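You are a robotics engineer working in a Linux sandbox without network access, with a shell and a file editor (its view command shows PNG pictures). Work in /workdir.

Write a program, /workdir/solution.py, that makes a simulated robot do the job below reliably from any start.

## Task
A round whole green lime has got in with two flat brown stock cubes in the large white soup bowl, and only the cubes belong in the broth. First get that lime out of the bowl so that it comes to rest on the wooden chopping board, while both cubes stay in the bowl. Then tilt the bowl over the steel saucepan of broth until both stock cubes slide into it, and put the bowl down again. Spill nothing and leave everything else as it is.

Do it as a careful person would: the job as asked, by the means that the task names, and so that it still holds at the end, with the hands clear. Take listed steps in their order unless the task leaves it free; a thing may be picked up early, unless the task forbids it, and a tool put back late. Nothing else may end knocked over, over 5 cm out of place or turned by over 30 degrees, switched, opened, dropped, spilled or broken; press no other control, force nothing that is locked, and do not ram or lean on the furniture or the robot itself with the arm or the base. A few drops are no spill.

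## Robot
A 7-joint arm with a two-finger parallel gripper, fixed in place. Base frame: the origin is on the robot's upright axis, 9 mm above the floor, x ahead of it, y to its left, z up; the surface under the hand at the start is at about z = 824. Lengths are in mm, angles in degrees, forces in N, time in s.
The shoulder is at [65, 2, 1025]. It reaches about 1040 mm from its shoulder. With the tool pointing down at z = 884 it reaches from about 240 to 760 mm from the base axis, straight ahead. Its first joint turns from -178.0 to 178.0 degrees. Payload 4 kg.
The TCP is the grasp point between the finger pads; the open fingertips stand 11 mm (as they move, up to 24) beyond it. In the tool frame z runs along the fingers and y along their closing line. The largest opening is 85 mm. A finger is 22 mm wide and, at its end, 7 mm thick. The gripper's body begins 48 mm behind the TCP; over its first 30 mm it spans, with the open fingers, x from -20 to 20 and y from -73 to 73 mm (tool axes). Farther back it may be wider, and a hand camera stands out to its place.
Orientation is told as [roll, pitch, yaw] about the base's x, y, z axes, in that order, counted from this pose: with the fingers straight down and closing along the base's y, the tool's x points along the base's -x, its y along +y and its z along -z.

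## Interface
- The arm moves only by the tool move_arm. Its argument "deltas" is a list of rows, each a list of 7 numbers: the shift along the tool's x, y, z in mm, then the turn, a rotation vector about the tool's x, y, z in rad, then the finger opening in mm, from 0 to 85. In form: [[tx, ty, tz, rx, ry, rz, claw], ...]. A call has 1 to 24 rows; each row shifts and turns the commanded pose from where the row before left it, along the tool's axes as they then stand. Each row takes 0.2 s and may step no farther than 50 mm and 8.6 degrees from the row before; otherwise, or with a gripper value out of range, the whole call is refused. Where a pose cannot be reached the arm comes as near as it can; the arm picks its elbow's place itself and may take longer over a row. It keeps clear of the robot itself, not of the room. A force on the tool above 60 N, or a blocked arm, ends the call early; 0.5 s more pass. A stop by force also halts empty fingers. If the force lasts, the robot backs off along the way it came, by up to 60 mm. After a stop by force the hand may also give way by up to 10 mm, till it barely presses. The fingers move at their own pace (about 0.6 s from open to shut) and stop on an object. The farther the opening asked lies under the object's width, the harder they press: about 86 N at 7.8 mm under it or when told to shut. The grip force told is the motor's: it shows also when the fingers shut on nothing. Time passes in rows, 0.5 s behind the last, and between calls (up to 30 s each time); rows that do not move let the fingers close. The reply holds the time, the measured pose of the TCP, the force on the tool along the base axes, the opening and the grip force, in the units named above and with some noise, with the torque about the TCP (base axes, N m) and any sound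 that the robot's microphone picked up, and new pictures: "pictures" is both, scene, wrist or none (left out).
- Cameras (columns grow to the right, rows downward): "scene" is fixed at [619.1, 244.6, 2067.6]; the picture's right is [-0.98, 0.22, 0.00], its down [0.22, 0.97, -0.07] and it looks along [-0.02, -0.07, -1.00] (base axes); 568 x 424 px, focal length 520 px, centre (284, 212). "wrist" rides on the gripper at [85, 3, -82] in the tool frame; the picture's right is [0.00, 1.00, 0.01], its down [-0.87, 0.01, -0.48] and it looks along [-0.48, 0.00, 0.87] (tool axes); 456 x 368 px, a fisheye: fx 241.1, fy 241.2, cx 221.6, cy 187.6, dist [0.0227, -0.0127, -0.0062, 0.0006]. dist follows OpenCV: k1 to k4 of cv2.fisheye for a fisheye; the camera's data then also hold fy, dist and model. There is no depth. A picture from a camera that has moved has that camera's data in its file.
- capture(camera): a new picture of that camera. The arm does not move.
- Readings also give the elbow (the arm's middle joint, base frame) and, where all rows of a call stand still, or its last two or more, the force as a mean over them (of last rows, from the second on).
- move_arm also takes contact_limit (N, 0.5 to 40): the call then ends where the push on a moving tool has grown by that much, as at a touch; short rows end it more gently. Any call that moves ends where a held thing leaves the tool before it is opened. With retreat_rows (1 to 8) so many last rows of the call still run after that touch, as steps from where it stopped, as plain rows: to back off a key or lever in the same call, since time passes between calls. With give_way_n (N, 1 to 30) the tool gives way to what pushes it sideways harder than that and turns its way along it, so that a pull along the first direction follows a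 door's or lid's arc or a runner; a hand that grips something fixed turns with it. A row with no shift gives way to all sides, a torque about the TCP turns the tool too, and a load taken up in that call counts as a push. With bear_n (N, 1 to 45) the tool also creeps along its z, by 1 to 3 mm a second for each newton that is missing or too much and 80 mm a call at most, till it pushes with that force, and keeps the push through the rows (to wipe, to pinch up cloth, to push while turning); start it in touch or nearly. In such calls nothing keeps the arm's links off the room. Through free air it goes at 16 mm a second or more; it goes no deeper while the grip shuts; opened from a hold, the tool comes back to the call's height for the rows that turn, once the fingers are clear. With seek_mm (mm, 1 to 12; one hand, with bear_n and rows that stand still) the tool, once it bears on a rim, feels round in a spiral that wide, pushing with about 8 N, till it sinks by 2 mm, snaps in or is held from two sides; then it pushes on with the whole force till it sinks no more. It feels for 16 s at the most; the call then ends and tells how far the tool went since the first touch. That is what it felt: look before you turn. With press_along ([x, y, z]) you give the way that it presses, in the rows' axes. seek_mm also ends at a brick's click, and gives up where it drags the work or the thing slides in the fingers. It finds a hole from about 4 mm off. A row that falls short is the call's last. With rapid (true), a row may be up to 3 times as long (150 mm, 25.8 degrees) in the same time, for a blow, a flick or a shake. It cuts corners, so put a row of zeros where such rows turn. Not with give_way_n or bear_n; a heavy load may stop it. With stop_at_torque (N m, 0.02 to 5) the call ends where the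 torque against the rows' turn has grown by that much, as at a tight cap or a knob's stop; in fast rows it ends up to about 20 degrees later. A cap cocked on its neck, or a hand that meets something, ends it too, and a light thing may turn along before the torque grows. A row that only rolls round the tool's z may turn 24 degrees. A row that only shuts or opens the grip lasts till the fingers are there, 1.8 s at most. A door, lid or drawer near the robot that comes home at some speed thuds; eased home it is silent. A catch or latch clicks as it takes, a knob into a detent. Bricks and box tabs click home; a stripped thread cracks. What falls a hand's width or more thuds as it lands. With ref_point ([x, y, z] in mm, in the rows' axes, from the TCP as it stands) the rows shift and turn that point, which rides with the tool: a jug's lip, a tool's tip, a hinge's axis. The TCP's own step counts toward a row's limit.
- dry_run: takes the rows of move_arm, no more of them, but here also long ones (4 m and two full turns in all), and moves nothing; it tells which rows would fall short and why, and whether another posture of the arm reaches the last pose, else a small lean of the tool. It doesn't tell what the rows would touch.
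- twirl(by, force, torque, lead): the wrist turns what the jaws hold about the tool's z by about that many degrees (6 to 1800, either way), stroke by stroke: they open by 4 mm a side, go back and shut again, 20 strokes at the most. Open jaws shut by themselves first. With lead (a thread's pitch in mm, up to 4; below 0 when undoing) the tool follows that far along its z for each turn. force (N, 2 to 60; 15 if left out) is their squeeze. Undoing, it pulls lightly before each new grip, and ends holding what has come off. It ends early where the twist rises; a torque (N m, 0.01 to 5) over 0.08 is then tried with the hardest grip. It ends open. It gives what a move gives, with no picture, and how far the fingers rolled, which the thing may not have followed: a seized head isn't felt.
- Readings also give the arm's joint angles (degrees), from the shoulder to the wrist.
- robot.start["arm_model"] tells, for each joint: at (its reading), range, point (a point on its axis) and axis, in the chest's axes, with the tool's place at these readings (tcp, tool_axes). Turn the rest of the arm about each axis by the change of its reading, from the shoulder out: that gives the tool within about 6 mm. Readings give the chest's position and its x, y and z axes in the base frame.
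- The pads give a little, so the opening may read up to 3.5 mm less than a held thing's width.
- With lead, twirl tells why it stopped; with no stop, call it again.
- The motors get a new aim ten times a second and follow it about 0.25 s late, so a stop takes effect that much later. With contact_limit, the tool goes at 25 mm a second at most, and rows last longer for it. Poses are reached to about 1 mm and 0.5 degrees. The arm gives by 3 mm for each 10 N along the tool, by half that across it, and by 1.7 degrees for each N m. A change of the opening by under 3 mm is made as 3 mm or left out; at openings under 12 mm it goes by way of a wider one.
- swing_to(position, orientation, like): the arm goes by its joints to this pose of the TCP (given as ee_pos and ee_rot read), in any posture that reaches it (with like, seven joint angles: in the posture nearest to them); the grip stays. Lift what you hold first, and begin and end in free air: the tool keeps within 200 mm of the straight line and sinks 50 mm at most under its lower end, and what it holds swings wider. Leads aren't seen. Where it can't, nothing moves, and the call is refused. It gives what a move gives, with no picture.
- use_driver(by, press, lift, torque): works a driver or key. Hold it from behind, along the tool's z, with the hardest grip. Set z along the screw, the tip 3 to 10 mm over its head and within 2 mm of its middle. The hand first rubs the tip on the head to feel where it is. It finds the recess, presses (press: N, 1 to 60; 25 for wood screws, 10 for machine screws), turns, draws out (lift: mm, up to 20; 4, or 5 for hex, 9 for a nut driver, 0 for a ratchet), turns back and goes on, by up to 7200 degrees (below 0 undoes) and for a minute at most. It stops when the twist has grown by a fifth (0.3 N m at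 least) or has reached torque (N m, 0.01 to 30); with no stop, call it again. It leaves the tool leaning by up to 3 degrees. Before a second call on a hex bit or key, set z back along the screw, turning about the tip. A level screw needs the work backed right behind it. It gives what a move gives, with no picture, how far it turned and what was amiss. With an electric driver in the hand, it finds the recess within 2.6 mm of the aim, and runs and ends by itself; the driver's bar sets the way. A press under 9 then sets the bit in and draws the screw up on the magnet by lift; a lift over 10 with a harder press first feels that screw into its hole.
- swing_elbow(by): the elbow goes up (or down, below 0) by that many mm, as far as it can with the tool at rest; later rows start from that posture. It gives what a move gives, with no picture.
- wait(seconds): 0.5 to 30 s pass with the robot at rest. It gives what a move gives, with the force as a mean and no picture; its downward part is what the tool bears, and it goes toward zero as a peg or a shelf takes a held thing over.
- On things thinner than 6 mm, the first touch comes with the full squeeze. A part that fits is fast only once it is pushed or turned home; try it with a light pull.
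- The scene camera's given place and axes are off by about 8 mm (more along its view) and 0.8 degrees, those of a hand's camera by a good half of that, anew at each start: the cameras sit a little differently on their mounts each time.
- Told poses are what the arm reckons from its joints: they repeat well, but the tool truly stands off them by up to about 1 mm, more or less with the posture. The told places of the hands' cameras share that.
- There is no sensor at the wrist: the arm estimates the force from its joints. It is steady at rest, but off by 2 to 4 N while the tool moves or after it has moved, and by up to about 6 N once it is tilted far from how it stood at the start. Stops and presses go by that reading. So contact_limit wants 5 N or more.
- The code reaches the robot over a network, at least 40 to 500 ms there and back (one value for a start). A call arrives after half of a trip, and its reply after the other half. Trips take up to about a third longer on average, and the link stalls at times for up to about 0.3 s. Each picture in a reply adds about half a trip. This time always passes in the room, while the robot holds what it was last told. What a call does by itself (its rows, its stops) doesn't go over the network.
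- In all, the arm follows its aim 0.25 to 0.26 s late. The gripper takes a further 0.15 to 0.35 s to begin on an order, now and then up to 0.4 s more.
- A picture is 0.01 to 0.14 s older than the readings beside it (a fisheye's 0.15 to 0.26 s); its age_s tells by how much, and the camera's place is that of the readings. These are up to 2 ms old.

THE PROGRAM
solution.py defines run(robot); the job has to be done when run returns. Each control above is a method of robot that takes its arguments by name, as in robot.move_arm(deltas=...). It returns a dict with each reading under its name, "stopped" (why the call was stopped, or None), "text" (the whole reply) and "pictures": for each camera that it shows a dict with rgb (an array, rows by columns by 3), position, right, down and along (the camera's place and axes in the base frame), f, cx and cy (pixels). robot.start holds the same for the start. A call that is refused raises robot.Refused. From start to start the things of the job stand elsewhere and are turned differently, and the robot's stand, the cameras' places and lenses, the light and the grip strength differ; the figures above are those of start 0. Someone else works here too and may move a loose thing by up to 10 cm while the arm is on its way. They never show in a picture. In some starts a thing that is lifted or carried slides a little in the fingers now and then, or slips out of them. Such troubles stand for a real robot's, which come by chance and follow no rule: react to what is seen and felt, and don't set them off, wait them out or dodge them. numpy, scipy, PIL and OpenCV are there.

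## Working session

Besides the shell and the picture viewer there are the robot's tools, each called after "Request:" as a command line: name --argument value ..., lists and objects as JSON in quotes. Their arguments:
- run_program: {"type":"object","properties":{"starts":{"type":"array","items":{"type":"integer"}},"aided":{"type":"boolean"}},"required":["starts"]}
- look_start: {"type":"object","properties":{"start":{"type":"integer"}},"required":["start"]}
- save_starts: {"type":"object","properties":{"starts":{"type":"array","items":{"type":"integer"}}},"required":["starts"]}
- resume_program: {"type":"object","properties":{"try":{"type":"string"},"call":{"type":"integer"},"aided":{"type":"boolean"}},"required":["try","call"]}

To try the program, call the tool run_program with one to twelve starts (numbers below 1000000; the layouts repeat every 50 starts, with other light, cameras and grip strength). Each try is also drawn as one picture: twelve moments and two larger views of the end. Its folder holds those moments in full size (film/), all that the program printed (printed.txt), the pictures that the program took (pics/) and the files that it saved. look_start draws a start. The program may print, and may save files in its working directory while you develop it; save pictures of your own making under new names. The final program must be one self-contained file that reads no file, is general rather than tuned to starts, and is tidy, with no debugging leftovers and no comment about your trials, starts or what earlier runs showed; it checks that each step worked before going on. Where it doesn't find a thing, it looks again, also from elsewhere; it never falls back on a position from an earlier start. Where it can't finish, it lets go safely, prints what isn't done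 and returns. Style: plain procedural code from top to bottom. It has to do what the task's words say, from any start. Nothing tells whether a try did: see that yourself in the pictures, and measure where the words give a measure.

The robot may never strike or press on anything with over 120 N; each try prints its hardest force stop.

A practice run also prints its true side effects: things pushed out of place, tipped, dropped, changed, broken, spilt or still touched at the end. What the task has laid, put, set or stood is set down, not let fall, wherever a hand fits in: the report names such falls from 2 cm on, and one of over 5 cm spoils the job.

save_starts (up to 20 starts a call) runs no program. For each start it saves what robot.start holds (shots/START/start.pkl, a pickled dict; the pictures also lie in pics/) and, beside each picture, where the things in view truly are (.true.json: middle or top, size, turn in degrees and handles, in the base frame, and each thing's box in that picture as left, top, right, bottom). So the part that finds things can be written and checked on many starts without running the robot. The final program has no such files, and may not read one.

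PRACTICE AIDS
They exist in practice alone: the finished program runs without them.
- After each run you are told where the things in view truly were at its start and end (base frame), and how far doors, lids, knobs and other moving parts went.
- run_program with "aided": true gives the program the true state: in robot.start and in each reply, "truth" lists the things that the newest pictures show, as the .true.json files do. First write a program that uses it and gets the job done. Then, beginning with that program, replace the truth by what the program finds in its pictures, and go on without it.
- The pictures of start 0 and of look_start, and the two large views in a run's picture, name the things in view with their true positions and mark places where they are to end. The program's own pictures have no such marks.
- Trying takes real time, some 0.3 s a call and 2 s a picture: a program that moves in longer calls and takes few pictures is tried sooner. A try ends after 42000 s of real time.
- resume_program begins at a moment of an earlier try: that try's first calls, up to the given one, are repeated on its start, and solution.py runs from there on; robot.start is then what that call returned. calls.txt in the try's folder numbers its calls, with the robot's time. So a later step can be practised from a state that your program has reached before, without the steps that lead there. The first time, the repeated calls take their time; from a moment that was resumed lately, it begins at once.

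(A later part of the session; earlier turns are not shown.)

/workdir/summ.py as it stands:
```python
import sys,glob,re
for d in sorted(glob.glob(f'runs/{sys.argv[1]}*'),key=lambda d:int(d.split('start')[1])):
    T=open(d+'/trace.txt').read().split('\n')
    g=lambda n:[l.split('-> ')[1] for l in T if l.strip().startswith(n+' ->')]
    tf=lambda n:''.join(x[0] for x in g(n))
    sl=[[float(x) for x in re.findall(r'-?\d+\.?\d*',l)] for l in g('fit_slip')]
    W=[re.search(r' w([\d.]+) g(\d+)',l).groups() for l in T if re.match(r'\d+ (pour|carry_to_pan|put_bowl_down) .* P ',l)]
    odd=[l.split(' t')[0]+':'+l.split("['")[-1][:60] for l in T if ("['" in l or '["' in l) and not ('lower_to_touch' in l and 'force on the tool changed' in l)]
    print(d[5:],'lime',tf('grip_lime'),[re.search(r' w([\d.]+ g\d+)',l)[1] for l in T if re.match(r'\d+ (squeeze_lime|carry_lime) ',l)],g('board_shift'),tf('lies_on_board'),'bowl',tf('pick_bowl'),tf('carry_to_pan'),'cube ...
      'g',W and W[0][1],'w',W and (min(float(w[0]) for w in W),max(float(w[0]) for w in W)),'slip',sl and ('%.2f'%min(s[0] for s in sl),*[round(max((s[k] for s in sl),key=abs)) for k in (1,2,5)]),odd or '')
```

Request:
run_program --starts '[17,105,110,112,113,100,103,106,111,114,115,118]'

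```text
start 17: the program ran to its end; ended at 243 s after 97 calls; force stops 0; side effects: none; picture: runs/034_start17/film.png
truly, at the start (base frame, mm): lime middle [376.0, 123.0, 871.0], turned -92.0 degrees; chopping board top [644.0, 45.0, 861.0], turned -90.0 degrees; soup bowl middle [375.0, 141.0, 872.0], turned -91.0 degrees; saucepan middle [606.0, 523.0, 894.0], turned 81.0 degrees; stock cube middle [391.0, 149.0, 853.0], turned -96.0 degrees; stock cube middle [360.0, 150.0, 853.0], turned -86.0 degrees; spring onion middle [530.0, 117.0, 868.0], turned -90.0 degrees; four zone key middle [292.0, 402.0, 845.0], slid to -0.0 (shut 0.0, open 1.0)
truly, at the end (base frame, mm): lime middle [712.0, -78.0, 881.0], turned -92.0 degrees; chopping board top [644.0, 45.0, 861.0], turned -90.0 degrees; soup bowl middle [386.0, 148.0, 872.0], turned -80.0 degrees; saucepan middle [606.0, 523.0, 894.0], turned 81.0 degrees; spring onion leaf middle [631.0, -9.0, 870.0], turned to -0.0 degrees (shut -70.0, open 70.0); spring onion leaf middle [614.0, -13.0, 868.0], turned to -0.0 degrees (shut -70.0, open 70.0); lime half middle [748.0, 48.0, 901.0], turned -91.0 degrees; spring onion leaf middle [621.0, -7.0, 863.0], turned to -0.0 degrees (shut -70.0, open 70.0); spring onion leaf middle [632.0, 17.0, 864.0], turned to 0.0 degrees (shut -70.0, open 70.0); spring onion leaf middle [588.0, 0.0, 865.0], turned to 0.0 degrees (shut -70.0, open 70.0); spring onion leaf middle [596.0, 7.0, 864.0], turned to 0.0 degrees (shut -70.0, open 70.0); glass citrus juicer middle [741.0, 43.0, 884.0], turned 131.0 degrees; garlic clove middle [723.0, -256.0, 853.0], turned -71.0 degrees; garlic clove middle [673.0, -272.0, 853.0], turned -126.0 degrees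; oak chopping board middle [644.0, 45.0, 850.0], turned -90.0 degrees; side plate middle [698.0, -275.0, 849.0], turned -91.0 degrees
truly, parts that move: four zone key slides from 0 (shut) to 1 (open) mm: -0 at the start, -0 to -0 on the way, -0 at the end; spring onion leaf turns from -70 (shut) to 70 (open) degrees: 0 at the start, 0 to 0 on the way, 0 at the end; spring onion leaf turns from -70 (shut) to 70 (open) degrees: 0 at the start, 0 to 0 on the way, 0 at the end; spring onion leaf turns from -70 (shut) to 70 (open) degrees: -0.1 at the start, -0.1 to -0 on the way, -0 at the end; spring onion leaf turns from -70 (shut) to 70 (open) degrees: 0.1 at the start, 0 to 0.1 on the way, 0 at the end; spring onion leaf turns from -70 (shut) to 70 (open) degrees: -0.1 at the start, -0.1 to -0 on the way, -0 at the end; spring onion leaf turns from -70 (shut) to 70 (open) degrees: -0.1 at the start, -0.1 to -0 on the way, -0 at the end; three zone key slides from 0 (shut) to 1 (open) mm: -0 at the start, -0 to -0 on the way, -0 at the end

start 105: the program ran to its end; ended at 164 s after 64 calls; force stops 0; side effects: none; picture: runs/034_start105/film.png
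truly, at the start (base frame, mm): lime middle [359.0, 129.0, 868.0], turned -84.0 degrees; chopping board top [634.0, 60.0, 854.0], turned -80.0 degrees; soup bowl middle [358.0, 145.0, 865.0], turned -89.0 degrees; saucepan middle [496.0, 408.0, 887.0], turned 155.0 degrees; stock cube middle [370.0, 157.0, 847.0], turned -104.0 degrees; stock cube middle [344.0, 155.0, 847.0], turned -77.0 degrees; four zone key middle [267.0, 398.0, 838.0], slid to -0.0 (shut 0.0, open 1.0); three zone key middle [266.0, 439.0, 838.0], slid to -0.0 (shut 0.0, open 1.0); two zone key middle [266.0, 481.0, 838.0], slid to -0.0 (shut 0.0, open 1.0); one zone key middle [265.0, 523.0, 838.0], slid to -0.0 (shut 0.0, open 1.0)
truly, at the end (base frame, mm): lime middle [727.0, -58.0, 878.0], turned -92.0 degrees; chopping board top [634.0, 60.0, 854.0], turned -80.0 degrees; soup bowl middle [366.0, 140.0, 865.0], turned -93.0 degrees; saucepan middle [496.0, 408.0, 887.0], turned 155.0 degrees; spring onion leaf middle [631.0, 5.0, 863.0], turned to 0.0 degrees (shut -70.0, open 70.0); spring onion leaf middle [616.0, -2.0, 862.0], turned to 0.0 degrees (shut -70.0, open 70.0); lime half middle [734.0, 82.0, 895.0], turned -80.0 degrees; spring onion leaf middle [621.0, 5.0, 857.0], turned to 0.0 degrees (shut -70.0, open 70.0); spring onion leaf middle [628.0, 31.0, 858.0], turned to 0.0 degrees (shut -70.0, open 70.0); spring onion leaf middle [589.0, 6.0, 858.0], turned to 0.0 degrees (shut -70.0, open 70.0); spring onion leaf middle [595.0, 14.0, 857.0], turned to -0.0 degrees (shut -70.0, open 70.0); glass citrus juicer middle [729.0, 75.0, 878.0], turned 141.0 degrees; garlic clove middle [715.0, -234.0, 847.0], turned -69.0 degrees; garlic clove middle [666.0, -251.0, 847.0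], turned -124.0 degrees; oak chopping board middle [634.0, 60.0, 844.0], turned -80.0 degrees; side plate middle [691.0, -253.0, 843.0], turned -89.0 degrees
truly, parts that move: four zone key slides from 0 (shut) to 1 (open) mm: -0 at the start, -0 to -0 on the way, -0 at the end; three zone key slides from 0 (shut) to 1 (open) mm: -0 at the start, -0 to -0 on the way, -0 at the end; two zone key slides from 0 (shut) to 1 (open) mm: -0 at the start, -0 to -0 on the way, -0 at the end; one zone key slides from 0 (shut) to 1 (open) mm: -0 at the start, -0 to -0 on the way, -0 at the end; spring onion leaf turns from -70 (shut) to 70 (open) degrees: 0 at the start, 0 to 0 on the way, 0 at the end; spring onion leaf turns from -70 (shut) to 70 (open) degrees: -0 at the start, -0 to -0 on the way, -0 at the end; spring onion leaf turns from -70 (shut) to 70 (open) degrees: -0 at the start, -0 to -0 on the way, 0 at the end; spring onion leaf turns from -70 (shut) to 70 (open) degrees: 0 at the start, 0 to 0 on the way, 0 at the end

start 110: the program ran to its end; ended at 158 s after 57 calls; force stops 0; side effects: none; picture: runs/034_start110/film.png
truly, at the start (base frame, mm): lime middle [121.0, -345.0, 875.0], turned -175.0 degrees; chopping board top [95.0, -624.0, 856.0], turned -173.0 degrees; soup bowl middle [143.0, -343.0, 867.0], turned -175.0 degrees; saucepan middle [532.0, -526.0, 890.0], turned -9.0 degrees; stock cube middle [146.0, -360.0, 848.0], turned -175.0 degrees; stock cube middle [143.0, -327.0, 848.0], turned -173.0 degrees; four zone key middle [391.0, -230.0, 840.0], slid to -0.0 (shut 0.0, open 1.0); three zone key middle [433.0, -226.0, 840.0], slid to -0.0 (shut 0.0, open 1.0); two zone key middle [475.0, -222.0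, 840.0], slid to -0.0 (shut 0.0, open 1.0); one zone key middle [517.0, -218.0, 840.0], slid to -0.0 (shut 0.0, open 1.0); plus key middle [581.0, -212.0, 840.0], slid to -0.0 (shut 0.0, open 1.0)
truly, at the end (base frame, mm): lime middle [-56.0, -563.0, 881.0], turned 174.0 degrees; chopping board top [95.0, -624.0, 856.0], turned -173.0 degrees; soup bowl middle [144.0, -346.0, 867.0], turned -177.0 degrees; saucepan middle [532.0, -526.0, 890.0], turned -9.0 degrees; spring onion leaf middle [34.0, -602.0, 864.0], turned to -0.0 degrees (shut -70.0, open 70.0); spring onion leaf middle [40.0, -618.0, 866.0], turned to -0.0 degrees (shut -70.0, open 70.0); spring onion leaf middle [44.0, -575.0, 860.0], turned to 0.0 degrees (shut -70.0, open 70.0); spring onion leaf middle [41.0, -608.0, 859.0], turned to -0.0 degrees (shut -70.0, open 70.0); lemongrass stalk middle [-175.0, -503.0, 840.0], turned -71.0 degrees; spring onion leaf middle [51.0, -582.0, 859.0], turned to 0.0 degrees (shut -70.0, open 70.0); spring onion leaf middle [66.0, -616.0, 860.0], turned to -0.0 degrees (shut -70.0, open 70.0); lemongrass stalk middle [-225.0, -513.0, 840.0], turned -83.0 degrees; garlic clove middle [-232.0, -687.0, 848.0], turned 150.0 degrees; small garnish bowl middle [-294.0, -554.0, 853.0], turned -175.0 degrees; garlic clove middle [-210.0, -736.0, 849.0], turned -155.0 degrees; oak chopping board middle [95.0, -624.0, 846.0], turned -173.0 degrees
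truly, parts that move: four zone key slides from 0 (shut) to 1 (open) mm: -0 at the start, -0 to -0 on the way, -0 at the end; three zone key slides from 0 (shut) to 1 (open) mm: -0 at the start, -0 to -0 on the way, -0 at the end; two zone key slides from 0 (shut) to 1 (open) mm: -0 at the start, -0 to -0 on the way, -0 at the end; one zone key slides from 0 (shut) to 1 (open) mm: -0 at the start, -0 to -0 on the way, -0 at the end; plus key slides from 0 (shut) to 1 (open) mm: -0 at the start, -0 to -0 on the way, -0 at the end; spring onion leaf turns from -70 (shut) to 70 (open) degrees: 0 at the start, 0 to 0 on the way, 0 at the end; spring onion leaf turns from -70 (shut) to 70 (open) degrees: 0 at the start, 0 to 0 on the way, 0 at the end; spring onion leaf turns from -70 (shut) to 70 (open) degrees: -0.1 at the start, -0.1 to -0 on the way, -0 at the end

start 112: the program ran to its end; ended at 180 s after 66 calls; force stops 0; side effects: none; picture: runs/034_start112/film.png
truly, at the start (base frame, mm): lime middle [394.0, 134.0, 904.0], turned -91.0 degrees; chopping board top [679.0, 57.0, 888.0], turned -73.0 degrees; soup bowl middle [394.0, 156.0, 899.0], turned -91.0 degrees; saucepan middle [610.0, 556.0, 922.0], turned 82.0 degrees; stock cube middle [412.0, 159.0, 880.0], turned -91.0 degrees; stock cube middle [377.0, 160.0, 880.0], turned -88.0 degrees; lemongrass stalk middle [507.0, -145.0, 872.0], turned -36.0 degrees; pressed lime half middle [470.0, -293.0, 882.0], turned -21.0 degrees; lemongrass stalk middle [548.0, -237.0, 872.0], turned -10.0 degrees; spring onion middle [548.0, 92.0, 896.0], turned -73.0 degrees; spring onion middle [590.0, 86.0, 896.0], turned -73.0 degrees; wooden spoon middle [379.0, -363.0,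 874.0], turned -7.0 degrees; spring onion leaf middle [639.0, -4.0, 892.0], turned to 0.0 degrees (shut -70.0, open 70.0)
truly, at the end (base frame, mm): lime middle [649.0, -92.0, 910.0], turned -99.0 degrees; chopping board top [679.0, 57.0, 888.0], turned -73.0 degrees; soup bowl middle [396.0, 154.0, 899.0], turned -88.0 degrees; saucepan middle [610.0, 556.0, 922.0], turned 82.0 degrees; spring onion leaf middle [668.0, -8.0, 896.0], turned to 0.0 degrees (shut -70.0, open 70.0); spring onion leaf middle [639.0, -4.0, 892.0], turned to 0.0 degrees (shut -70.0, open 70.0); spring onion leaf middle [683.0, 0.0, 897.0], turned to 0.0 degrees (shut -70.0, open 70.0); spring onion leaf middle [673.0, -1.0, 891.0], turned to 0.0 degrees (shut -70.0, open 70.0); spring onion leaf middle [645.0, 5.0, 891.0], turned to 0.0 degrees (shut -70.0, open 70.0); spring onion leaf middle [676.0, 26.0, 892.0], turned to 0.0 degrees (shut -70.0, open 70.0); garlic clove middle [702.0, -260.0, 880.0], turned -126.0 degrees; lemongrass stalk middle [507.0, -145.0, 872.0], turned -36.0 degrees; lemongrass stalk middle [548.0, -237.0, 872.0], turned -10.0 degrees; garlic clove middle [753.0, -243.0, 881.0], turned -71.0 degrees; side plate middle [728.0, -262.0, 877.0], turned -91.0 degrees; garlic clove middle [740.0, -278.0, 881.0], turned 39.0 degrees
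truly, parts that move: spring onion leaf turns from -70 (shut) to 70 (open) degrees: 0 at the start, 0 to 0 on the way, 0 at the end; spring onion leaf turns from -70 (shut) to 70 (open) degrees: 0 at the start, 0 to 0 on the way, 0 at the end; spring onion leaf turns from -70 (shut) to 70 (open) degrees: 0 at the start, 0 to 0 on the way, 0 at the end; spring onion leaf turns from -70 (shut) to 70 (open) degrees: 0 at the start, 0 to 0 on the way, 0 at the end; spring onion leaf turns from -70 (shut) to 70 (open) degrees: -0 at the start, -0 to -0 on the way, 0 at the end; spring onion leaf turns from -70 (shut) to 70 (open) degrees: 0 at the start, 0 to 0 on the way, 0 at the end; four zone key slides from 0 (shut) to 1 (open) mm: -0 at the start, -0 to -0 on the way, -0 at the end; three zone key slides from 0 (shut) to 1 (open) mm: -0 at the start, -0 to -0 on the way, -0 at the end

start 113: the program ran to its end; ended at 198 s after 75 calls; force stops 0; side effects: none; picture: runs/034_start113/film.png
truly, at the start (base frame, mm): lime middle [367.0, 136.0, 864.0], turned -86.0 degrees; chopping board top [651.0, 92.0, 847.0], turned -96.0 degrees; soup bowl middle [365.0, 159.0, 858.0], turned -86.0 degrees; saucepan middle [568.0, 551.0, 880.0], turned 88.0 degrees; stock cube middle [381.0, 161.0, 840.0], turned -87.0 degrees; stock cube middle [349.0, 158.0, 840.0], turned -85.0 degrees; spring onion middle [547.0, 174.0, 855.0], turned -96.0 degrees; spring onion middle [582.0, 152.0, 855.0], turned -96.0 degrees; spring onion leaf middle [593.0, 53.0, 851.0], turned to 0.0 degrees (shut -70.0, open 70.0); spring onion leaf middle [601.0, 59.0, 850.0], turned to 0.0 degrees (shut -70.0, open 70.0); spring onion leaf middle [616.0, 38.0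, 855.0], turned to -0.0 degrees (shut -70.0, open 70.0); spring onion leaf middle [624.0, 43.0, 850.0], turned to -0.0 degrees (shut -70.0, open 70.0); spring onion leaf middle [633.0, 40.0, 857.0], turned to -0.0 degrees (shut -70.0, open 70.0); spring onion leaf middle [637.0, 66.0, 851.0], turned to -0.0 degrees (shut -70.0, open 70.0); teaspoon middle [617.0, 252.0, 854.0], turned -15.0 degrees
truly, at the end (base frame, mm): lime middle [707.0, -42.0, 869.0], turned -89.0 degrees; chopping board top [651.0, 92.0, 847.0], turned -96.0 degrees; soup bowl middle [380.0, 124.0, 858.0], turned -108.0 degrees; saucepan middle [568.0, 551.0, 880.0], turned 88.0 degrees; lime half middle [753.0, 85.0, 888.0], turned -97.0 degrees; spring onion leaf middle [633.0, 40.0, 857.0], turned to -0.0 degrees (shut -70.0, open 70.0); garlic clove middle [742.0, -199.0, 841.0], turned -66.0 degrees; spring onion leaf middle [616.0, 38.0, 855.0], turned to -0.0 degrees (shut -70.0, open 70.0); spring onion leaf middle [624.0, 43.0, 850.0], turned to -0.0 degrees (shut -70.0, open 70.0); garlic clove middle [693.0, -220.0, 839.0], turned -121.0 degrees; glass citrus juicer middle [746.0, 80.0, 871.0], turned 125.0 degrees; spring onion leaf middle [637.0, 66.0, 851.0], turned to -0.0 degrees (shut -70.0, open 70.0); side plate middle [718.0, -220.0, 836.0], turned -86.0 degrees; garlic clove middle [731.0, -234.0, 840.0], turned 44.0 degrees; spring onion leaf middle [593.0, 53.0, 851.0], turned to 0.0 degrees (shut -70.0, open 70.0); spring onion leaf middle [601.0, 59.0, 850.0], turned to 0.0 degrees (shut -70.0, open 70.0)
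truly, parts that move: spring onion leaf turns from -70 (shut) to 70 (open) degrees: 0 at the start, 0 to 0 on the way, 0 at the end; spring onion leaf turns from -70 (shut) to 70 (open) degrees: 0 at the start, 0 to 0 on the way, 0 at the end; spring onion leaf turns from -70 (shut) to 70 (open) degrees: -0 at the start, -0 to -0 on the way, -0 at the end; spring onion leaf turns from -70 (shut) to 70 (open) degrees: -0 at the start, -0 to -0 on the way, -0 at the end; spring onion leaf turns from -70 (shut) to 70 (open) degrees: -0 at the start, -0 to -0 on the way, -0 at the end; spring onion leaf turns from -70 (shut) to 70 (open) degrees: -0 at the start, -0 to -0 on the way, -0 at the end; four zone key slides from 0 (shut) to 1 (open) mm: -0 at the start, -0 to -0 on the way, -0 at the end; stock box lid turns from 0 (shut) to 150 (open) degrees: -0 at the start, -0 to -0 on the way, -0 at the end

start 100: the program ran to its end; ended at 190 s after 75 calls; force stops 0; side effects: none; picture: runs/034_start100/film.png
truly, at the start (base frame, mm): lime middle [422.0, 22.0, 860.0], turned -96.0 degrees; chopping board top [684.0, -53.0, 845.0], turned -96.0 degrees; soup bowl middle [424.0, 44.0, 856.0], turned -96.0 degrees; saucepan middle [677.0, 340.0, 878.0], turned 102.0 degrees; stock cube middle [439.0, 42.0, 837.0], turned -96.0 degrees; stock cube middle [408.0, 45.0, 837.0], turned -95.0 degrees; four zone key middle [360.0, 306.0, 829.0], slid to -0.0 (shut 0.0, open 1.0); three zone key middle [364.0, 347.0, 829.0], slid to -0.0 (shut 0.0, open 1.0); two zone key middle [368.0, 389.0, 829.0], slid to -0.0 (shut 0.0, open 1.0); one zone key middle [372.0, 430.0, 829.0], slid to -0.0 (shut 0.0, open 1.0); plus key middle [378.0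, 494.0, 829.0], slid to -0.0 (shut 0.0, open 1.0)
truly, at the end (base frame, mm): lime middle [723.0, -186.0, 866.0], turned -98.0 degrees; chopping board top [684.0, -53.0, 845.0], turned -96.0 degrees; soup bowl middle [428.0, 40.0, 856.0], turned -87.0 degrees; saucepan middle [677.0, 340.0, 878.0], turned 102.0 degrees; spring onion leaf middle [666.0, -105.0, 854.0], turned to -0.0 degrees (shut -70.0, open 70.0); spring onion leaf middle [649.0, -107.0, 853.0], turned to -0.0 degrees (shut -70.0, open 70.0); lime half middle [786.0, -60.0, 885.0], turned -97.0 degrees; spring onion leaf middle [656.0, -102.0, 847.0], turned to -0.0 degrees (shut -70.0, open 70.0); spring onion leaf middle [669.0, -79.0, 849.0], turned to -0.0 degrees (shut -70.0, open 70.0); spring onion leaf middle [625.0, -92.0, 849.0], turned to 0.0 degrees (shut -70.0, open 70.0); spring onion leaf middle [633.0, -86.0, 848.0], turned to 0.0 degrees (shut -70.0, open 70.0); garlic clove middle [739.0, -372.0, 837.0], turned -76.0 degrees; glass citrus juicer middle [780.0, -65.0, 868.0], turned 125.0 degrees; garlic clove middle [687.0, -384.0, 837.0], turned -131.0 degrees; side plate middle [712.0, -389.0, 834.0], turned -96.0 degrees; oak chopping board middle [684.0, -53.0, 835.0], turned -96.0 degrees
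truly, parts that move: four zone key slides from 0 (shut) to 1 (open) mm: -0 at the start, -0 to -0 on the way, -0 at the end; three zone key slides from 0 (shut) to 1 (open) mm: -0 at the start, -0 to -0 on the way, -0 at the end; two zone key slides from 0 (shut) to 1 (open) mm: -0 at the start, -0 to -0 on the way, -0 at the end; one zone key slides from 0 (shut) to 1 (open) mm: -0 at the start, -0 to -0 on the way, -0 at the end; plus key slides from 0 (shut) to 1 (open) mm: -0 at the start, -0 to -0 on the way, -0 at the end; spring onion leaf turns from -70 (shut) to 70 (open) degrees: 0 at the start, 0 to 0 on the way, 0 at the end; spring onion leaf turns from -70 (shut) to 70 (open) degrees: 0 at the start, 0 to 0 on the way, 0 at the end; spring onion leaf turns from -70 (shut) to 70 (open) degrees: -0.1 at the start, -0.1 to -0 on the way, -0 at the end

start 103: the program ran to its end; ended at 172 s after 64 calls; force stops 0; side effects: none; picture: runs/034_start103/film.png
truly, at the start (base frame, mm): lime middle [348.0, 145.0, 913.0], turned -88.0 degrees; chopping board top [637.0, 96.0, 901.0], turned -75.0 degrees; soup bowl middle [342.0, 165.0, 913.0], turned -84.0 degrees; saucepan middle [478.0, 568.0, 936.0], turned 129.0 degrees; stock cube middle [357.0, 176.0, 893.0], turned -92.0 degrees; stock cube middle [325.0, 170.0, 893.0], turned -82.0 degrees; four zone key middle [222.0, 420.0, 884.0], slid to -0.0 (shut 0.0, open 1.0); three zone key middle [217.0, 463.0, 884.0], slid to -0.0 (shut 0.0, open 1.0); two zone key middle [213.0, 506.0, 884.0], slid to -0.0 (shut 0.0, open 1.0); one zone key middle [208.0, 549.0, 884.0], slid to -0.0 (shut 0.0, open 1.0)
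truly, at the end (base frame, mm): lime middle [733.0, -31.0, 923.0], turned -91.0 degrees; chopping board top [637.0, 96.0, 901.0], turned -75.0 degrees; soup bowl middle [343.0, 164.0, 913.0], turned -81.0 degrees; saucepan middle [478.0, 568.0, 936.0], turned 129.0 degrees; spring onion leaf middle [639.0, 38.0, 911.0], turned to -0.0 degrees (shut -70.0, open 70.0); spring onion leaf middle [623.0, 30.0, 909.0], turned to -0.0 degrees (shut -70.0, open 70.0); spring onion leaf middle [628.0, 38.0, 904.0], turned to 0.0 degrees (shut -70.0, open 70.0); lime half middle [740.0, 127.0, 943.0], turned -76.0 degrees; spring onion leaf middle [633.0, 65.0, 905.0], turned to -0.0 degrees (shut -70.0, open 70.0); spring onion leaf middle [594.0, 36.0, 905.0], turned to 0.0 degrees (shut -70.0, open 70.0); spring onion leaf middle [600.0, 45.0, 904.0], turned to 0.0 degrees (shut -70.0, open 70.0); garlic clove middle [752.0, -194.0, 894.0], turned -64.0 degrees; garlic clove middle [702.0, -217.0, 893.0], turned -119.0 degrees; glass citrus juicer middle [735.0, 119.0, 925.0], turned 146.0 degrees; side plate middle [729.0, -217.0, 889.0], turned -84.0 degrees; garlic clove middle [743.0, -231.0, 894.0], turned 46.0 degrees
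truly, parts that move: four zone key slides from 0 (shut) to 1 (open) mm: -0 at the start, -0 to -0 on the way, -0 at the end; three zone key slides from 0 (shut) to 1 (open) mm: -0 at the start, -0 to -0 on the way, -0 at the end; two zone key slides from 0 (shut) to 1 (open) mm: -0 at the start, -0 to -0 on the way, -0 at the end; one zone key slides from 0 (shut) to 1 (open) mm: -0 at the start, -0 to -0 on the way, -0 at the end; spring onion leaf turns from -70 (shut) to 70 (open) degrees: 0 at the start, 0 to 0 on the way, 0 at the end; spring onion leaf turns from -70 (shut) to 70 (open) degrees: 0 at the start, 0 to 0 on the way, 0 at the end; spring onion leaf turns from -70 (shut) to 70 (open) degrees: -0.1 at the start, -0.1 to -0 on the way, -0 at the end; spring onion leaf turns from -70 (shut) to 70 (open) degrees: 0 at the start, 0 to 0 on the way, -0 at the end

start 106: the program ran to its end; ended at 139 s after 61 calls; force stops 0; side effects: none; picture: runs/034_start106/film.png
truly, at the start (base frame, mm): lime middle [352.0, 50.0, 916.0], turned -95.0 degrees; chopping board top [614.0, -53.0, 895.0], turned -86.0 degrees; soup bowl middle [352.0, 50.0, 907.0], turned -95.0 degrees; saucepan middle [548.0, 399.0, 930.0], turned 72.0 degrees; stock cube middle [336.0, 52.0, 888.0], turned -95.0 degrees; spring onion middle [493.0, 13.0, 903.0], turned -86.0 degrees; spring onion middle [533.0, -3.0, 903.0], turned -87.0 degrees; teaspoon middle [551.0, 105.0, 902.0], turned -6.0 degrees; ginger piece middle [599.0, 35.0, 907.0], turned -86.0 degrees; spring onion leaf middle [560.0, -103.0, 900.0], turned to 0.0 degrees (shut -70.0, open 70.0); spring onion leaf middle [568.0, -95.0, 899.0], turned to 0.0 degrees (shut -70.0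, open 70.0); spring onion leaf middle [587.0, -114.0, 904.0], turned to -0.1 degrees (shut -70.0, open 70.0); spring onion leaf middle [604.0, -82.0, 899.0], turned to 0.0 degrees (shut -70.0, open 70.0); spring onion leaf middle [594.0, -108.0, 898.0], turned to -0.1 degrees (shut -70.0, open 70.0); spring onion leaf middle [605.0, -109.0, 905.0], turned to -0.1 degrees (shut -70.0, open 70.0); oak chopping board middle [614.0, -53.0, 885.0], turned -86.0 degrees
truly, at the end (base frame, mm): lime middle [550.0, 57.0, 919.0], turned -79.0 degrees; chopping board top [614.0, -53.0, 895.0], turned -86.0 degrees; soup bowl middle [354.0, 48.0, 907.0], turned -101.0 degrees; saucepan middle [548.0, 399.0, 930.0], turned 72.0 degrees; ginger piece middle [599.0, 35.0, 907.0], turned -86.0 degrees; lime half middle [720.0, -42.0, 937.0], turned -87.0 degrees; small sauce bowl middle [671.0, 60.0, 913.0], turned -86.0 degrees; spring onion middle [533.0, -3.0, 903.0], turned -87.0 degrees; teaspoon middle [551.0, 105.0, 902.0], turned -6.0 degrees; glass citrus juicer middle [714.0, -48.0, 920.0], turned 135.0 degrees; spring onion leaf middle [604.0, -82.0, 899.0], turned to -0.0 degrees (shut -70.0, open 70.0); oak chopping board middle [614.0, -53.0, 885.0], turned -86.0 degrees; spring onion leaf middle [604.0, -109.0, 905.0], turned to -0.0 degrees (shut -70.0, open 70.0); spring onion middle [493.0, 13.0, 903.0], turned -86.0 degrees; spring onion leaf middle [568.0, -95.0, 899.0], turned to 0.0 degrees (shut -70.0, open 70.0); spring onion leaf middle [587.0, -114.0, 904.0], turned to -0.0 degrees (shut -70.0, open 70.0)
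truly, parts that move: spring onion leaf turns from -70 (shut) to 70 (open) degrees: 0 at the start, 0 to 0 on the way, 0 at the end; spring onion leaf turns from -70 (shut) to 70 (open) degrees: 0 at the start, 0 to 0 on the way, 0 at the end; spring onion leaf turns from -70 (shut) to 70 (open) degrees: -0.1 at the start, -0.1 to -0 on the way, -0 at the end; spring onion leaf turns from -70 (shut) to 70 (open) degrees: 0 at the start, 0 to 0 on the way, -0 at the end; spring onion leaf turns from -70 (shut) to 70 (open) degrees: -0.1 at the start, -0.1 to -0 on the way, -0 at the end; spring onion leaf turns from -70 (shut) to 70 (open) degrees: -0.1 at the start, -0.1 to -0 on the way, -0 at the end; four zone key slides from 0 (shut) to 1 (open) mm: -0 at the start, -0 to -0 on the way, -0 at the end; top utensil unit drawer slides from 0 (shut) to 456 (open) mm: 0 at the start, 0 to 0 on the way, 0 at the end

start 111: the program ran to its end; ended at 151 s after 65 calls; force stops 0; side effects: none; picture: runs/034_start111/film.png
truly, at the start (base frame, mm): lime middle [367.0, 111.0, 885.0], turned -78.0 degrees; chopping board top [632.0, 48.0, 871.0], turned -81.0 degrees; soup bowl middle [371.0, 127.0, 882.0], turned -89.0 degrees; saucepan middle [613.0, 478.0, 905.0], turned 93.0 degrees; stock cube middle [385.0, 138.0, 863.0], turned -102.0 degrees; stock cube middle [358.0, 141.0, 863.0], turned -70.0 degrees; four zone key middle [277.0, 384.0, 855.0], slid to -0.0 (shut 0.0, open 1.0); three zone key middle [276.0, 426.0, 855.0], slid to -0.0 (shut 0.0, open 1.0); two zone key middle [275.0, 468.0, 855.0], slid to -0.0 (shut 0.0, open 1.0); one zone key middle [275.0, 510.0, 855.0], slid to -0.0 (shut 0.0, open 1.0); plus key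 middle [274.0, 575.0, 855.0], slid to -0.0 (shut 0.0, open 1.0)
truly, at the end (base frame, mm): lime middle [722.0, -68.0, 895.0], turned -77.0 degrees; chopping board top [632.0, 48.0, 871.0], turned -81.0 degrees; soup bowl middle [373.0, 126.0, 882.0], turned -88.0 degrees; saucepan middle [613.0, 478.0, 905.0], turned 93.0 degrees; lime half middle [734.0, 69.0, 912.0], turned -81.0 degrees; spring onion leaf middle [629.0, -7.0, 880.0], turned to -0.0 degrees (shut -70.0, open 70.0); spring onion leaf middle [613.0, -14.0, 879.0], turned to -0.0 degrees (shut -70.0, open 70.0); spring onion leaf middle [619.0, -7.0, 874.0], turned to -0.0 degrees (shut -70.0, open 70.0); spring onion leaf middle [625.0, 19.0, 875.0], turned to -0.0 degrees (shut -70.0, open 70.0); garlic clove middle [735.0, -255.0, 864.0], turned -69.0 degrees; glass citrus juicer middle [729.0, 62.0, 895.0], turned 140.0 degrees; spring onion leaf middle [585.0, -5.0, 875.0], turned to 0.0 degrees (shut -70.0, open 70.0); spring onion leaf middle [592.0, 2.0, 874.0], turned to 0.0 degrees (shut -70.0, open 70.0); garlic clove middle [685.0, -273.0, 864.0], turned -124.0 degrees; side plate middle [710.0, -274.0, 860.0], turned -89.0 degrees; garlic clove middle [723.0, -290.0, 864.0], turned 41.0 degrees
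truly, parts that move: four zone key slides from 0 (shut) to 1 (open) mm: -0 at the start, -0 to -0 on the way, -0 at the end; three zone key slides from 0 (shut) to 1 (open) mm: -0 at the start, -0 to -0 on the way, -0 at the end; two zone key slides from 0 (shut) to 1 (open) mm: -0 at the start, -0 to -0 on the way, -0 at the end; one zone key slides from 0 (shut) to 1 (open) mm: -0 at the start, -0 to -0 on the way, -0 at the end; plus key slides from 0 (shut) to 1 (open) mm: -0 at the start, -0 to -0 on the way, -0 at the end; spring onion leaf turns from -70 (shut) to 70 (open) degrees: 0 at the start, 0 to 0 on the way, 0 at the end; spring onion leaf turns from -70 (shut) to 70 (open) degrees: 0 at the start, 0 to 0 on the way, 0 at the end; spring onion leaf turns from -70 (shut) to 70 (open) degrees: -0.1 at the start, -0.1 to -0 on the way, -0 at the end

start 114: the program ran to its end; ended at 174 s after 64 calls; force stops 0; side effects: none; picture: runs/034_start114/film.png
truly, at the start (base frame, mm): lime middle [385.0, 168.0, 883.0], turned -88.0 degrees; chopping board top [673.0, 118.0, 870.0], turned -73.0 degrees; soup bowl middle [382.0, 189.0, 881.0], turned -85.0 degrees; saucepan middle [562.0, 586.0, 904.0], turned 101.0 degrees; stock cube middle [399.0, 195.0, 862.0], turned -88.0 degrees; stock cube middle [363.0, 191.0, 862.0], turned -85.0 degrees; spring onion middle [541.0, 153.0, 878.0], turned -73.0 degrees; spring onion middle [583.0, 147.0, 878.0], turned -73.0 degrees; spring onion leaf middle [633.0, 57.0, 874.0], turned to 0.0 degrees (shut -70.0, open 70.0); teaspoon middle [575.0, 256.0, 877.0], turned 8.0 degrees; spring onion leaf middle [639.0, 66.0, 873.0], turned to 0.0 degrees (shut -70.0, open 70.0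); lemongrass stalk middle [533.0, -118.0, 853.0], turned -17.0 degrees; ginger piece middle [639.0, 199.0, 881.0], turned -73.0 degrees
truly, at the end (base frame, mm): lime middle [639.0, -49.0, 892.0], turned -93.0 degrees; chopping board top [673.0, 118.0, 870.0], turned -73.0 degrees; soup bowl middle [382.0, 186.0, 881.0], turned -83.0 degrees; saucepan middle [562.0, 586.0, 904.0], turned 101.0 degrees; spring onion leaf middle [661.0, 52.0, 878.0], turned to -0.0 degrees (shut -70.0, open 70.0); spring onion leaf middle [633.0, 57.0, 874.0], turned to 0.0 degrees (shut -70.0, open 70.0); spring onion leaf middle [677.0, 61.0, 879.0], turned to -0.0 degrees (shut -70.0, open 70.0); lemongrass stalk middle [533.0, -118.0, 853.0], turned -17.0 degrees; spring onion leaf middle [666.0, 60.0, 873.0], turned to -0.0 degrees (shut -70.0, open 70.0); spring onion leaf middle [639.0, 66.0, 873.0], turned to 0.0 degrees (shut -70.0, open 70.0); lemongrass stalk middle [546.0, -176.0, 853.0], turned -17.0 degrees; garlic clove middle [728.0, -196.0, 862.0], turned -120.0 degrees; spring onion leaf middle [670.0, 87.0, 874.0], turned to 0.0 degrees (shut -70.0, open 70.0); small garnish bowl middle [592.0, -257.0, 866.0], turned -85.0 degrees; garlic clove middle [778.0, -174.0, 862.0], turned -65.0 degrees; side plate middle [754.0, -196.0, 858.0], turned -85.0 degrees
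truly, parts that move: spring onion leaf turns from -70 (shut) to 70 (open) degrees: 0 at the start, 0 to 0 on the way, 0 at the end; spring onion leaf turns from -70 (shut) to 70 (open) degrees: 0 at the start, 0 to 0 on the way, 0 at the end; spring onion leaf turns from -70 (shut) to 70 (open) degrees: -0.1 at the start, -0.1 to -0 on the way, -0 at the end; spring onion leaf turns from -70 (shut) to 70 (open) degrees: 0 at the start, 0 to 0 on the way, 0 at the end; spring onion leaf turns from -70 (shut) to 70 (open) degrees: -0 at the start, -0 to -0 on the way, -0 at the end; spring onion leaf turns from -70 (shut) to 70 (open) degrees: -0 at the start, -0 to -0 on the way, -0 at the end; four zone key slides from 0 (shut) to 1 (open) mm: -0 at the start, -0 to -0 on the way, -0 at the end; three zone key slides from 0 (shut) to 1 (open) mm: -0 at the start, -0 to -0 on the way, -0 at the end

start 115: the program ran to its end; ended at 156 s after 62 calls; force stops 0; side effects: none; picture: runs/034_start115/film.png
truly, at the start (base frame, mm): lime middle [421.0, 89.0, 912.0], turned -98.0 degrees; chopping board top [703.0, -3.0, 897.0], turned -95.0 degrees; soup bowl middle [423.0, 112.0, 909.0], turned -97.0 degrees; saucepan middle [596.0, 400.0, 932.0], turned 163.0 degrees; stock cube middle [441.0, 112.0, 889.0], turned -98.0 degrees; stock cube middle [406.0, 116.0, 889.0], turned -96.0 degrees; spring onion middle [592.0, 81.0, 905.0], turned -95.0 degrees; spring onion middle [629.0, 60.0, 905.0], turned -95.0 degrees; spring onion leaf middle [642.0, -45.0, 901.0], turned to 0.0 degrees (shut -70.0, open 70.0); spring onion leaf middle [651.0, -39.0, 900.0], turned to 0.0 degrees (shut -70.0, open 70.0); lemongrass stalk middle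 [494.0, -214.0, 880.0], turned -28.0 degrees
truly, at the end (base frame, mm): lime middle [610.0, -139.0, 919.0], turned -102.0 degrees; chopping board top [703.0, -3.0, 897.0], turned -95.0 degrees; soup bowl middle [424.0, 111.0, 909.0], turned -89.0 degrees; saucepan middle [596.0, 400.0, 932.0], turned 163.0 degrees; spring onion leaf middle [668.0, -60.0, 905.0], turned to -0.0 degrees (shut -70.0, open 70.0); spring onion leaf middle [642.0, -45.0, 901.0], turned to 0.0 degrees (shut -70.0, open 70.0); spring onion leaf middle [685.0, -58.0, 907.0], turned to -0.0 degrees (shut -70.0, open 70.0); spring onion leaf middle [675.0, -55.0, 900.0], turned to -0.0 degrees (shut -70.0, open 70.0); spring onion leaf middle [651.0, -39.0, 900.0], turned to 0.0 degrees (shut -70.0, open 70.0); lemongrass stalk middle [494.0, -214.0, 880.0], turned -28.0 degrees; lemongrass stalk middle [534.0, -288.0, 880.0], turned 0.0 degrees; spring onion leaf middle [689.0, -30.0, 901.0], turned to -0.0 degrees (shut -70.0, open 70.0); garlic clove middle [692.0, -344.0, 889.0], turned -132.0 degrees; small garnish bowl middle [543.0, -378.0, 893.0], turned -97.0 degrees; oak chopping board middle [703.0, -3.0, 886.0], turned -95.0 degrees; garlic clove middle [746.0, -332.0, 889.0], turned -77.0 degrees
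truly, parts that move: spring onion leaf turns from -70 (shut) to 70 (open) degrees: 0 at the start, 0 to 0 on the way, 0 at the end; spring onion leaf turns from -70 (shut) to 70 (open) degrees: 0 at the start, 0 to 0 on the way, 0 at the end; spring onion leaf turns from -70 (shut) to 70 (open) degrees: -0 at the start, -0 to -0 on the way, -0 at the end; spring onion leaf turns from -70 (shut) to 70 (open) degrees: 0 at the start, 0 to 0 on the way, -0 at the end; spring onion leaf turns from -70 (shut) to 70 (open) degrees: -0 at the start, -0 to -0 on the way, -0 at the end; spring onion leaf turns from -70 (shut) to 70 (open) degrees: -0 at the start, -0 to -0 on the way, -0 at the end; four zone key slides from 0 (shut) to 1 (open) mm: -0 at the start, -0 to -0 on the way, -0 at the end; top utensil unit drawer slides from 0 (shut) to 463 (open) mm: 0 at the start, 0 to 0 on the way, 0 at the end

start 118: the program ran to its end; ended at 159 s after 63 calls; force stops 0; side effects: none; picture: runs/034_start118/film.png
truly, at the start (base frame, mm): lime middle [377.0, 91.0, 914.0], turned -94.0 degrees; chopping board top [650.0, -27.0, 893.0], turned -98.0 degrees; soup bowl middle [377.0, 91.0, 905.0], turned -94.0 degrees; saucepan middle [555.0, 346.0, 928.0], turned -155.0 degrees; stock cube middle [394.0, 90.0, 885.0], turned -94.0 degrees; stock cube middle [361.0, 92.0, 885.0], turned -94.0 degrees; four zone key middle [306.0, 361.0, 877.0], slid to -0.0 (shut 0.0, open 1.0); three zone key middle [309.0, 404.0, 877.0], slid to -0.0 (shut 0.0, open 1.0); two zone key middle [312.0, 447.0, 877.0], slid to -0.0 (shut 0.0, open 1.0); one zone key middle [315.0, 490.0, 877.0], slid to -0.0 (shut 0.0, open 1.0)
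truly, at the end (base frame, mm): lime middle [699.0, -175.0, 917.0], turned -100.0 degrees; chopping board top [650.0, -27.0, 893.0], turned -98.0 degrees; soup bowl middle [378.0, 91.0, 905.0], turned -88.0 degrees; saucepan middle [555.0, 346.0, 928.0], turned -155.0 degrees; spring onion leaf middle [629.0, -80.0, 903.0], turned to -0.0 degrees (shut -70.0, open 70.0); lime half middle [755.0, -38.0, 935.0], turned -98.0 degrees; spring onion leaf middle [611.0, -82.0, 901.0], turned to -0.1 degrees (shut -70.0, open 70.0); spring onion leaf middle [619.0, -77.0, 896.0], turned to -0.0 degrees (shut -70.0, open 70.0); garlic clove middle [712.0, -332.0, 885.0], turned -74.0 degrees; spring onion leaf middle [634.0, -54.0, 897.0], turned to 0.0 degrees (shut -70.0, open 70.0); garlic clove middle [660.0, -346.0, 885.0], turned -129.0 degrees; spring onion leaf middle [587.0, -65.0, 897.0], turned to -0.0 degrees (shut -70.0, open 70.0); spring onion leaf middle [596.0, -60.0, 896.0], turned to -0.0 degrees (shut -70.0, open 70.0); glass citrus juicer middle [748.0, -42.0, 917.0], turned 123.0 degrees; side plate middle [685.0, -350.0, 882.0], turned -94.0 degrees; garlic clove middle [697.0, -367.0, 886.0], turned 36.0 degrees
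truly, parts that move: four zone key slides from 0 (shut) to 1 (open) mm: -0 at the start, -0 to -0 on the way, -0 at the end; three zone key slides from 0 (shut) to 1 (open) mm: -0 at the start, -0 to -0 on the way, -0 at the end; two zone key slides from 0 (shut) to 1 (open) mm: -0 at the start, -0 to -0 on the way, -0 at the end; one zone key slides from 0 (shut) to 1 (open) mm: -0 at the start, -0 to -0 on the way, -0 at the end; spring onion leaf turns from -70 (shut) to 70 (open) degrees: -0 at the start, -0 to -0 on the way, -0 at the end; spring onion leaf turns from -70 (shut) to 70 (open) degrees: -0 at the start, -0 to -0 on the way, -0 at the end; spring onion leaf turns from -70 (shut) to 70 (open) degrees: -0.1 at the start, -0.1 to -0.1 on the way, -0.1 at the end; spring onion leaf turns from -70 (shut) to 70 (open) degrees: -0.1 at the start, -0.1 to -0 on the way, -0 at the end
```

```bash
cd /workdir && sed -i "s/\[re.search(r' w(\[\\\\d.\]+ g\\\\d+)',l)\[1\] for l in T if re.match(r'\\\\d+ (squeeze_lime|carry_lime) ',l)\]/[re.search(r' w([\\\\d.]+ g\\\\d+)',l)[1] for l in T if re.match(r'\\\\d+ (carry_lime) ',l)]/" summ.py; python3 summ.py 034; cat runs/034*/printed.txt; cat tr.sh; sh tr.sh 034_start113 38 75
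```

```text
034_start17 lime T ['41.3 g2', '41.3 g2'] ['2.83'] FTT bowl TTT FFT cubes 2220 F spill F g 77 w (3.2, 9.7) slip ('0.55', -8, -16, 24) 
034_start100 lime T ['43.2 g3', '43.2 g3'] ['10.00'] FTT bowl FT T cubes 220 F spill F g 88 w (9.5, 16.4) slip ('0.56', 9, -4, 11) 
034_start103 lime T ['42.8 g1', '42.8 g2'] ['2.83'] FTT bowl T T cubes 20 F spill F g 56 w (11.2, 11.2) slip ('0.57', -2, 2, -5) 
034_start105 lime T ['46.8 g2', '46.8 g3'] ['2.83'] FTT bowl T T cubes 20 F spill F g 29 w (3.3, 9.6) slip ('0.55', -10, -22, 29) ['31 lower_to_touch:stopped in row 10: the held thing left the tool; the command']
034_start106 lime T ['46.8 g2'] ['0.00'] FTT bowl T T cubes 20 F spill F g 59 w (10.9, 12.0) slip ('0.61', -3, -3, -4) 
034_start110 lime T ['47.6 g2'] ['6.00'] FTT bowl T T cubes 20 F spill F g 71 w (12.0, 12.0) slip ('0.60', -1, -2, -6) 
034_start111 lime T ['47.6 g4', '47.6 g3'] ['2.00'] FTT bowl T T cubes 20 F spill F g 90 w (9.6, 12.0) slip ('0.52', -6, 3, 9) 
034_start112 lime T ['44.5 g4'] ['0.00'] FTT bowl T T cubes 20 F spill F g 71 w (12.5, 12.9) slip ('0.58', -2, 2, -7) 
034_start113 lime T ['43.9 g2', '43.9 g2'] ['2.00'] FTT bowl FT T cubes 220 F spill F g 31 w (0.0, 10.4) slip ('0.64', -6, -2, 34) ['43 put_bowl_down:stopped in row 5: the held thing left the tool; the commande']
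034_start114 lime T ['42.8 g2'] ['2.00'] FTT bowl T T cubes 20 F spill F g 33 w (12.4, 12.8) slip ('0.57', 1, 2, -6) 
034_start115 lime T ['43.3 g3'] ['0.00'] FTT bowl T T cubes 20 F spill F g 90 w (12.4, 12.4) slip ('0.66', -4, 2, -4) 
034_start118 lime T ['47.5 g2', '47.5 g1'] ['2.00'] FTT bowl T T cubes 20 F spill F g 78 w (10.3, 12.0) slip ('0.56', -6, 2, 6) 
# usage: tr.sh run from to
awk -v a=$2 -v b=$3 '/^[0-9]+ /{n=$1} n>=a&&n<=b' runs/$1/trace.txt | sed -E 's/ j\[[^]]*\]//; s/ \| epan[^|]*//; s/ \| (bowl|cube).*//; s/the force on the tool changed by as much as was asked.*/TOUCH/; s/; the commande.*//' | awk '/TRUE /{printf " T%s", substr($0,index($0,"TRUE")+4); next}{printf "\n%s",$0}' | tr -s ' '; echo

38 locate_bowl t83 [393.2 118.9 984. ] F[-2 1 0] w84.8 g0 P 
 spot_bowl -> (0.83 [366.5 157.2 888.9 69.1])
 locate_bowl -> <pic>
 count_cubes -> 2
39 pick_bowl t87 [277.4 194.3 940.9] F[ 1 -4 2] w30.4 g0 P 
 spot_bowl -> (0.56 [368.5 158.2 888.9 69.1])
40 pick_bowl t91 [306.5 182.6 872.5] F[ 0 -1 1] w30.4 g0 
41 pick_bowl t93 [307.4 182.7 872.3] F[1 0 1] w12.0 g43 
42 pick_bowl t95 [306.3 182.2 903.7] F[ 1 -1 1] w4.4 g40 P 
 fit_slip -> (0.74 [-3.8 -1.2 -0.2 -0.8 33.6])
 pick_bowl -> False
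 fit_slip -> (0.73 [-3.7 -1.4 0. -0.7 34. ])
43 put_bowl_down t98 [297. 178.5 943.8] F[1 0 0] w0.0 g31 P ['stopped in row 5: the held thing left the tool
44 release_bowl t100 [297.1 178.6 944. ] F[ 1 0 -1] w8.1 g0 
45 release_bowl t101 [297.1 178.6 944. ] F[ 1 1 -1] w30.0 g0 
46 release_bowl t105 [292.2 180. 957.1] F[ 1 -3 1] w30.0 g0 
47 release_bowl t109 [286.6 180.3 971. ] F[ 1 -3 -1] w30.0 g0 P 
 spot_bowl -> (0.65 [380.5 128.2 888.9 69.1])
48 release_bowl t111 [ 270.1 184.8 1013.4] F[ 1 -2 0] w30.0 g0 
 release_bowl -> None
 put_bowl_down -> None
49 locate_bowl t114 [393.9 119.4 985.6] F[ 1 -2 1] w85.2 g0 P 
 spot_bowl -> (0.82 [379.5 127.2 888.9 69.1])
50 locate_bowl t115 [402.5 85.9 985.4] F[-2 0 2] w85.2 g0 P 
 spot_bowl -> (0.83 [380.5 125. 888.9 69.1])
 locate_bowl -> <pic>
 count_cubes -> 2
51 pick_bowl t119 [294.2 171. 939.7] F[ 1 -3 1] w30.4 g0 P 
 spot_bowl -> (0.63 [381.2 126.6 888.9 69.1])
52 pick_bowl t123 [323.6 155.6 872.1] F[-1 -1 4] w30.4 g0 
53 pick_bowl t124 [323.6 155.9 872.2] F[-1 0 5] w10.8 g43 
54 pick_bowl t127 [322. 156.3 902.3] F[-1 -1 -2] w10.8 g44 P 
 fit_slip -> (0.64 [ 1.6 0.1 -0.9 -2.2 -6.6])
 pick_bowl -> True
55 carry_to_pan t131 [ 382.6 223.9 1034.5] F[-1 -4 -2] w10.4 g43 
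56 carry_to_pan t134 [ 515. 389.2 1052.4] F[ 0 -4 -1] w10.4 g43 P 
 fit_slip -> (0.69 [-2.5 -0.1 -1. 0.8 1.4])
 spot_pan -> (0.58 [561.5 460.2 928.4 90.2])
 carry_to_pan -> True
 choose_lip_side -> 30
57 pour t140 [ 475.9 508.2 1045.9] F[-2 -2 -1] w10.0 g43 P 
 fit_slip -> (0.73 [-4.1 0.6 -0.8 0.6 4.6])
58 pour t143 [ 500.8 515. 1061.4] F[-2 -3 -2] w10.0 g43 P 
 fit_slip -> (0.74 [-4.8 0.2 -0.5 2.3 6.8])
59 pour t147 [ 516.6 489.2 1070.9] F[-4 -6 -1] w9.6 g43 P 
 fit_slip -> (0.74 [-5.2 -1.6 -0.8 1.5 6.6])
60 pour t150 [ 528.7 457.4 1070.1] F[-3 -6 0] w9.6 g43 P 
 fit_slip -> (0.73 [-4.5 -0.6 -0.6 0.7 4.6])
 shows_cubes -> False
61 pour t156 [ 485.1 449.5 1019. ] F[ 0 -2 0] w9.2 g42 P 
 pour -> None
 fit_slip -> (0.70 [-6.2 -2.5 -1. 0.5 13.3])
62 put_bowl_down t161 [ 316.7 151. 1016. ] F[ 0 -1 -1] w3.2 g39 P 
 fit_slip -> (0.69 [-4.9 -1.5 -0.2 -1.7 22.3])
63 put_bowl_down t164 [314.6 151.8 939.2] F[-1 -1 -1] w3.2 g39 P 
 fit_slip -> (0.68 [-5.9 -0.4 0.1 -1.3 24.4])
64 put_bowl_down t166 [314.5 147.2 912.9] F[ 0 -1 0] w3.2 g39 P 
65 lower_to_touch t169 [312.8 147.6 897.6] F[ 0 -1 3] w3.2 g38 ['stopped in row 10: TOUCH
 lower_to_touch -> None
66 release_bowl t171 [313.5 146.8 897.4] F[ 2 -2 2] w10.8 g0 
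67 release_bowl t172 [313.5 146.8 897.4] F[ 1 -2 2] w30.0 g0 
68 release_bowl t176 [308.6 148.2 910.6] F[ 1 -2 0] w30.0 g0 
69 release_bowl t180 [304. 149.4 925.1] F[ 0 -3 0] w30.0 g0 P 
 spot_bowl -> (0.67 [381.2 122.6 888.9 69.1])
70 release_bowl t182 [289.8 153.9 968.3] F[ 0 -3 1] w30.0 g0 
 release_bowl -> None
 put_bowl_down -> None
71 locate_bowl t185 [403. 85.1 986.1] F[-1 -1 0] w85.2 g0 P 
 spot_bowl -> (0.82 [380.2 123.6 888.9 69.1])
 locate_bowl -> <pic>
 count_cubes -> 0
72 t190 [ 578.8 446.7 1106.8] F[-1 -3 1] w85.2 g0 P 
 shows_spill -> False
73 measure_lime t194 [655.9 -82.8 983.9] F[1 0 1] w85.2 g0 P 
74 measure_lime t196 [743.5 -88.9 994.3] F[-1 -2 1] w85.2 g0 P 
 fit_lime -> {mid=[707.2 -43.2 866.1] rad=22.71 yaw=88.71 mis=0.62}
 measure_lime -> {mid=[707.2 -43.2 866.1] rad=22.71 yaw=88.71 mis=0.62}
 lies_on_board -> True
75 t198 [ 707.3 -83.8 1109.1] F[ 0 -1 -1] w85.2 g0 
```

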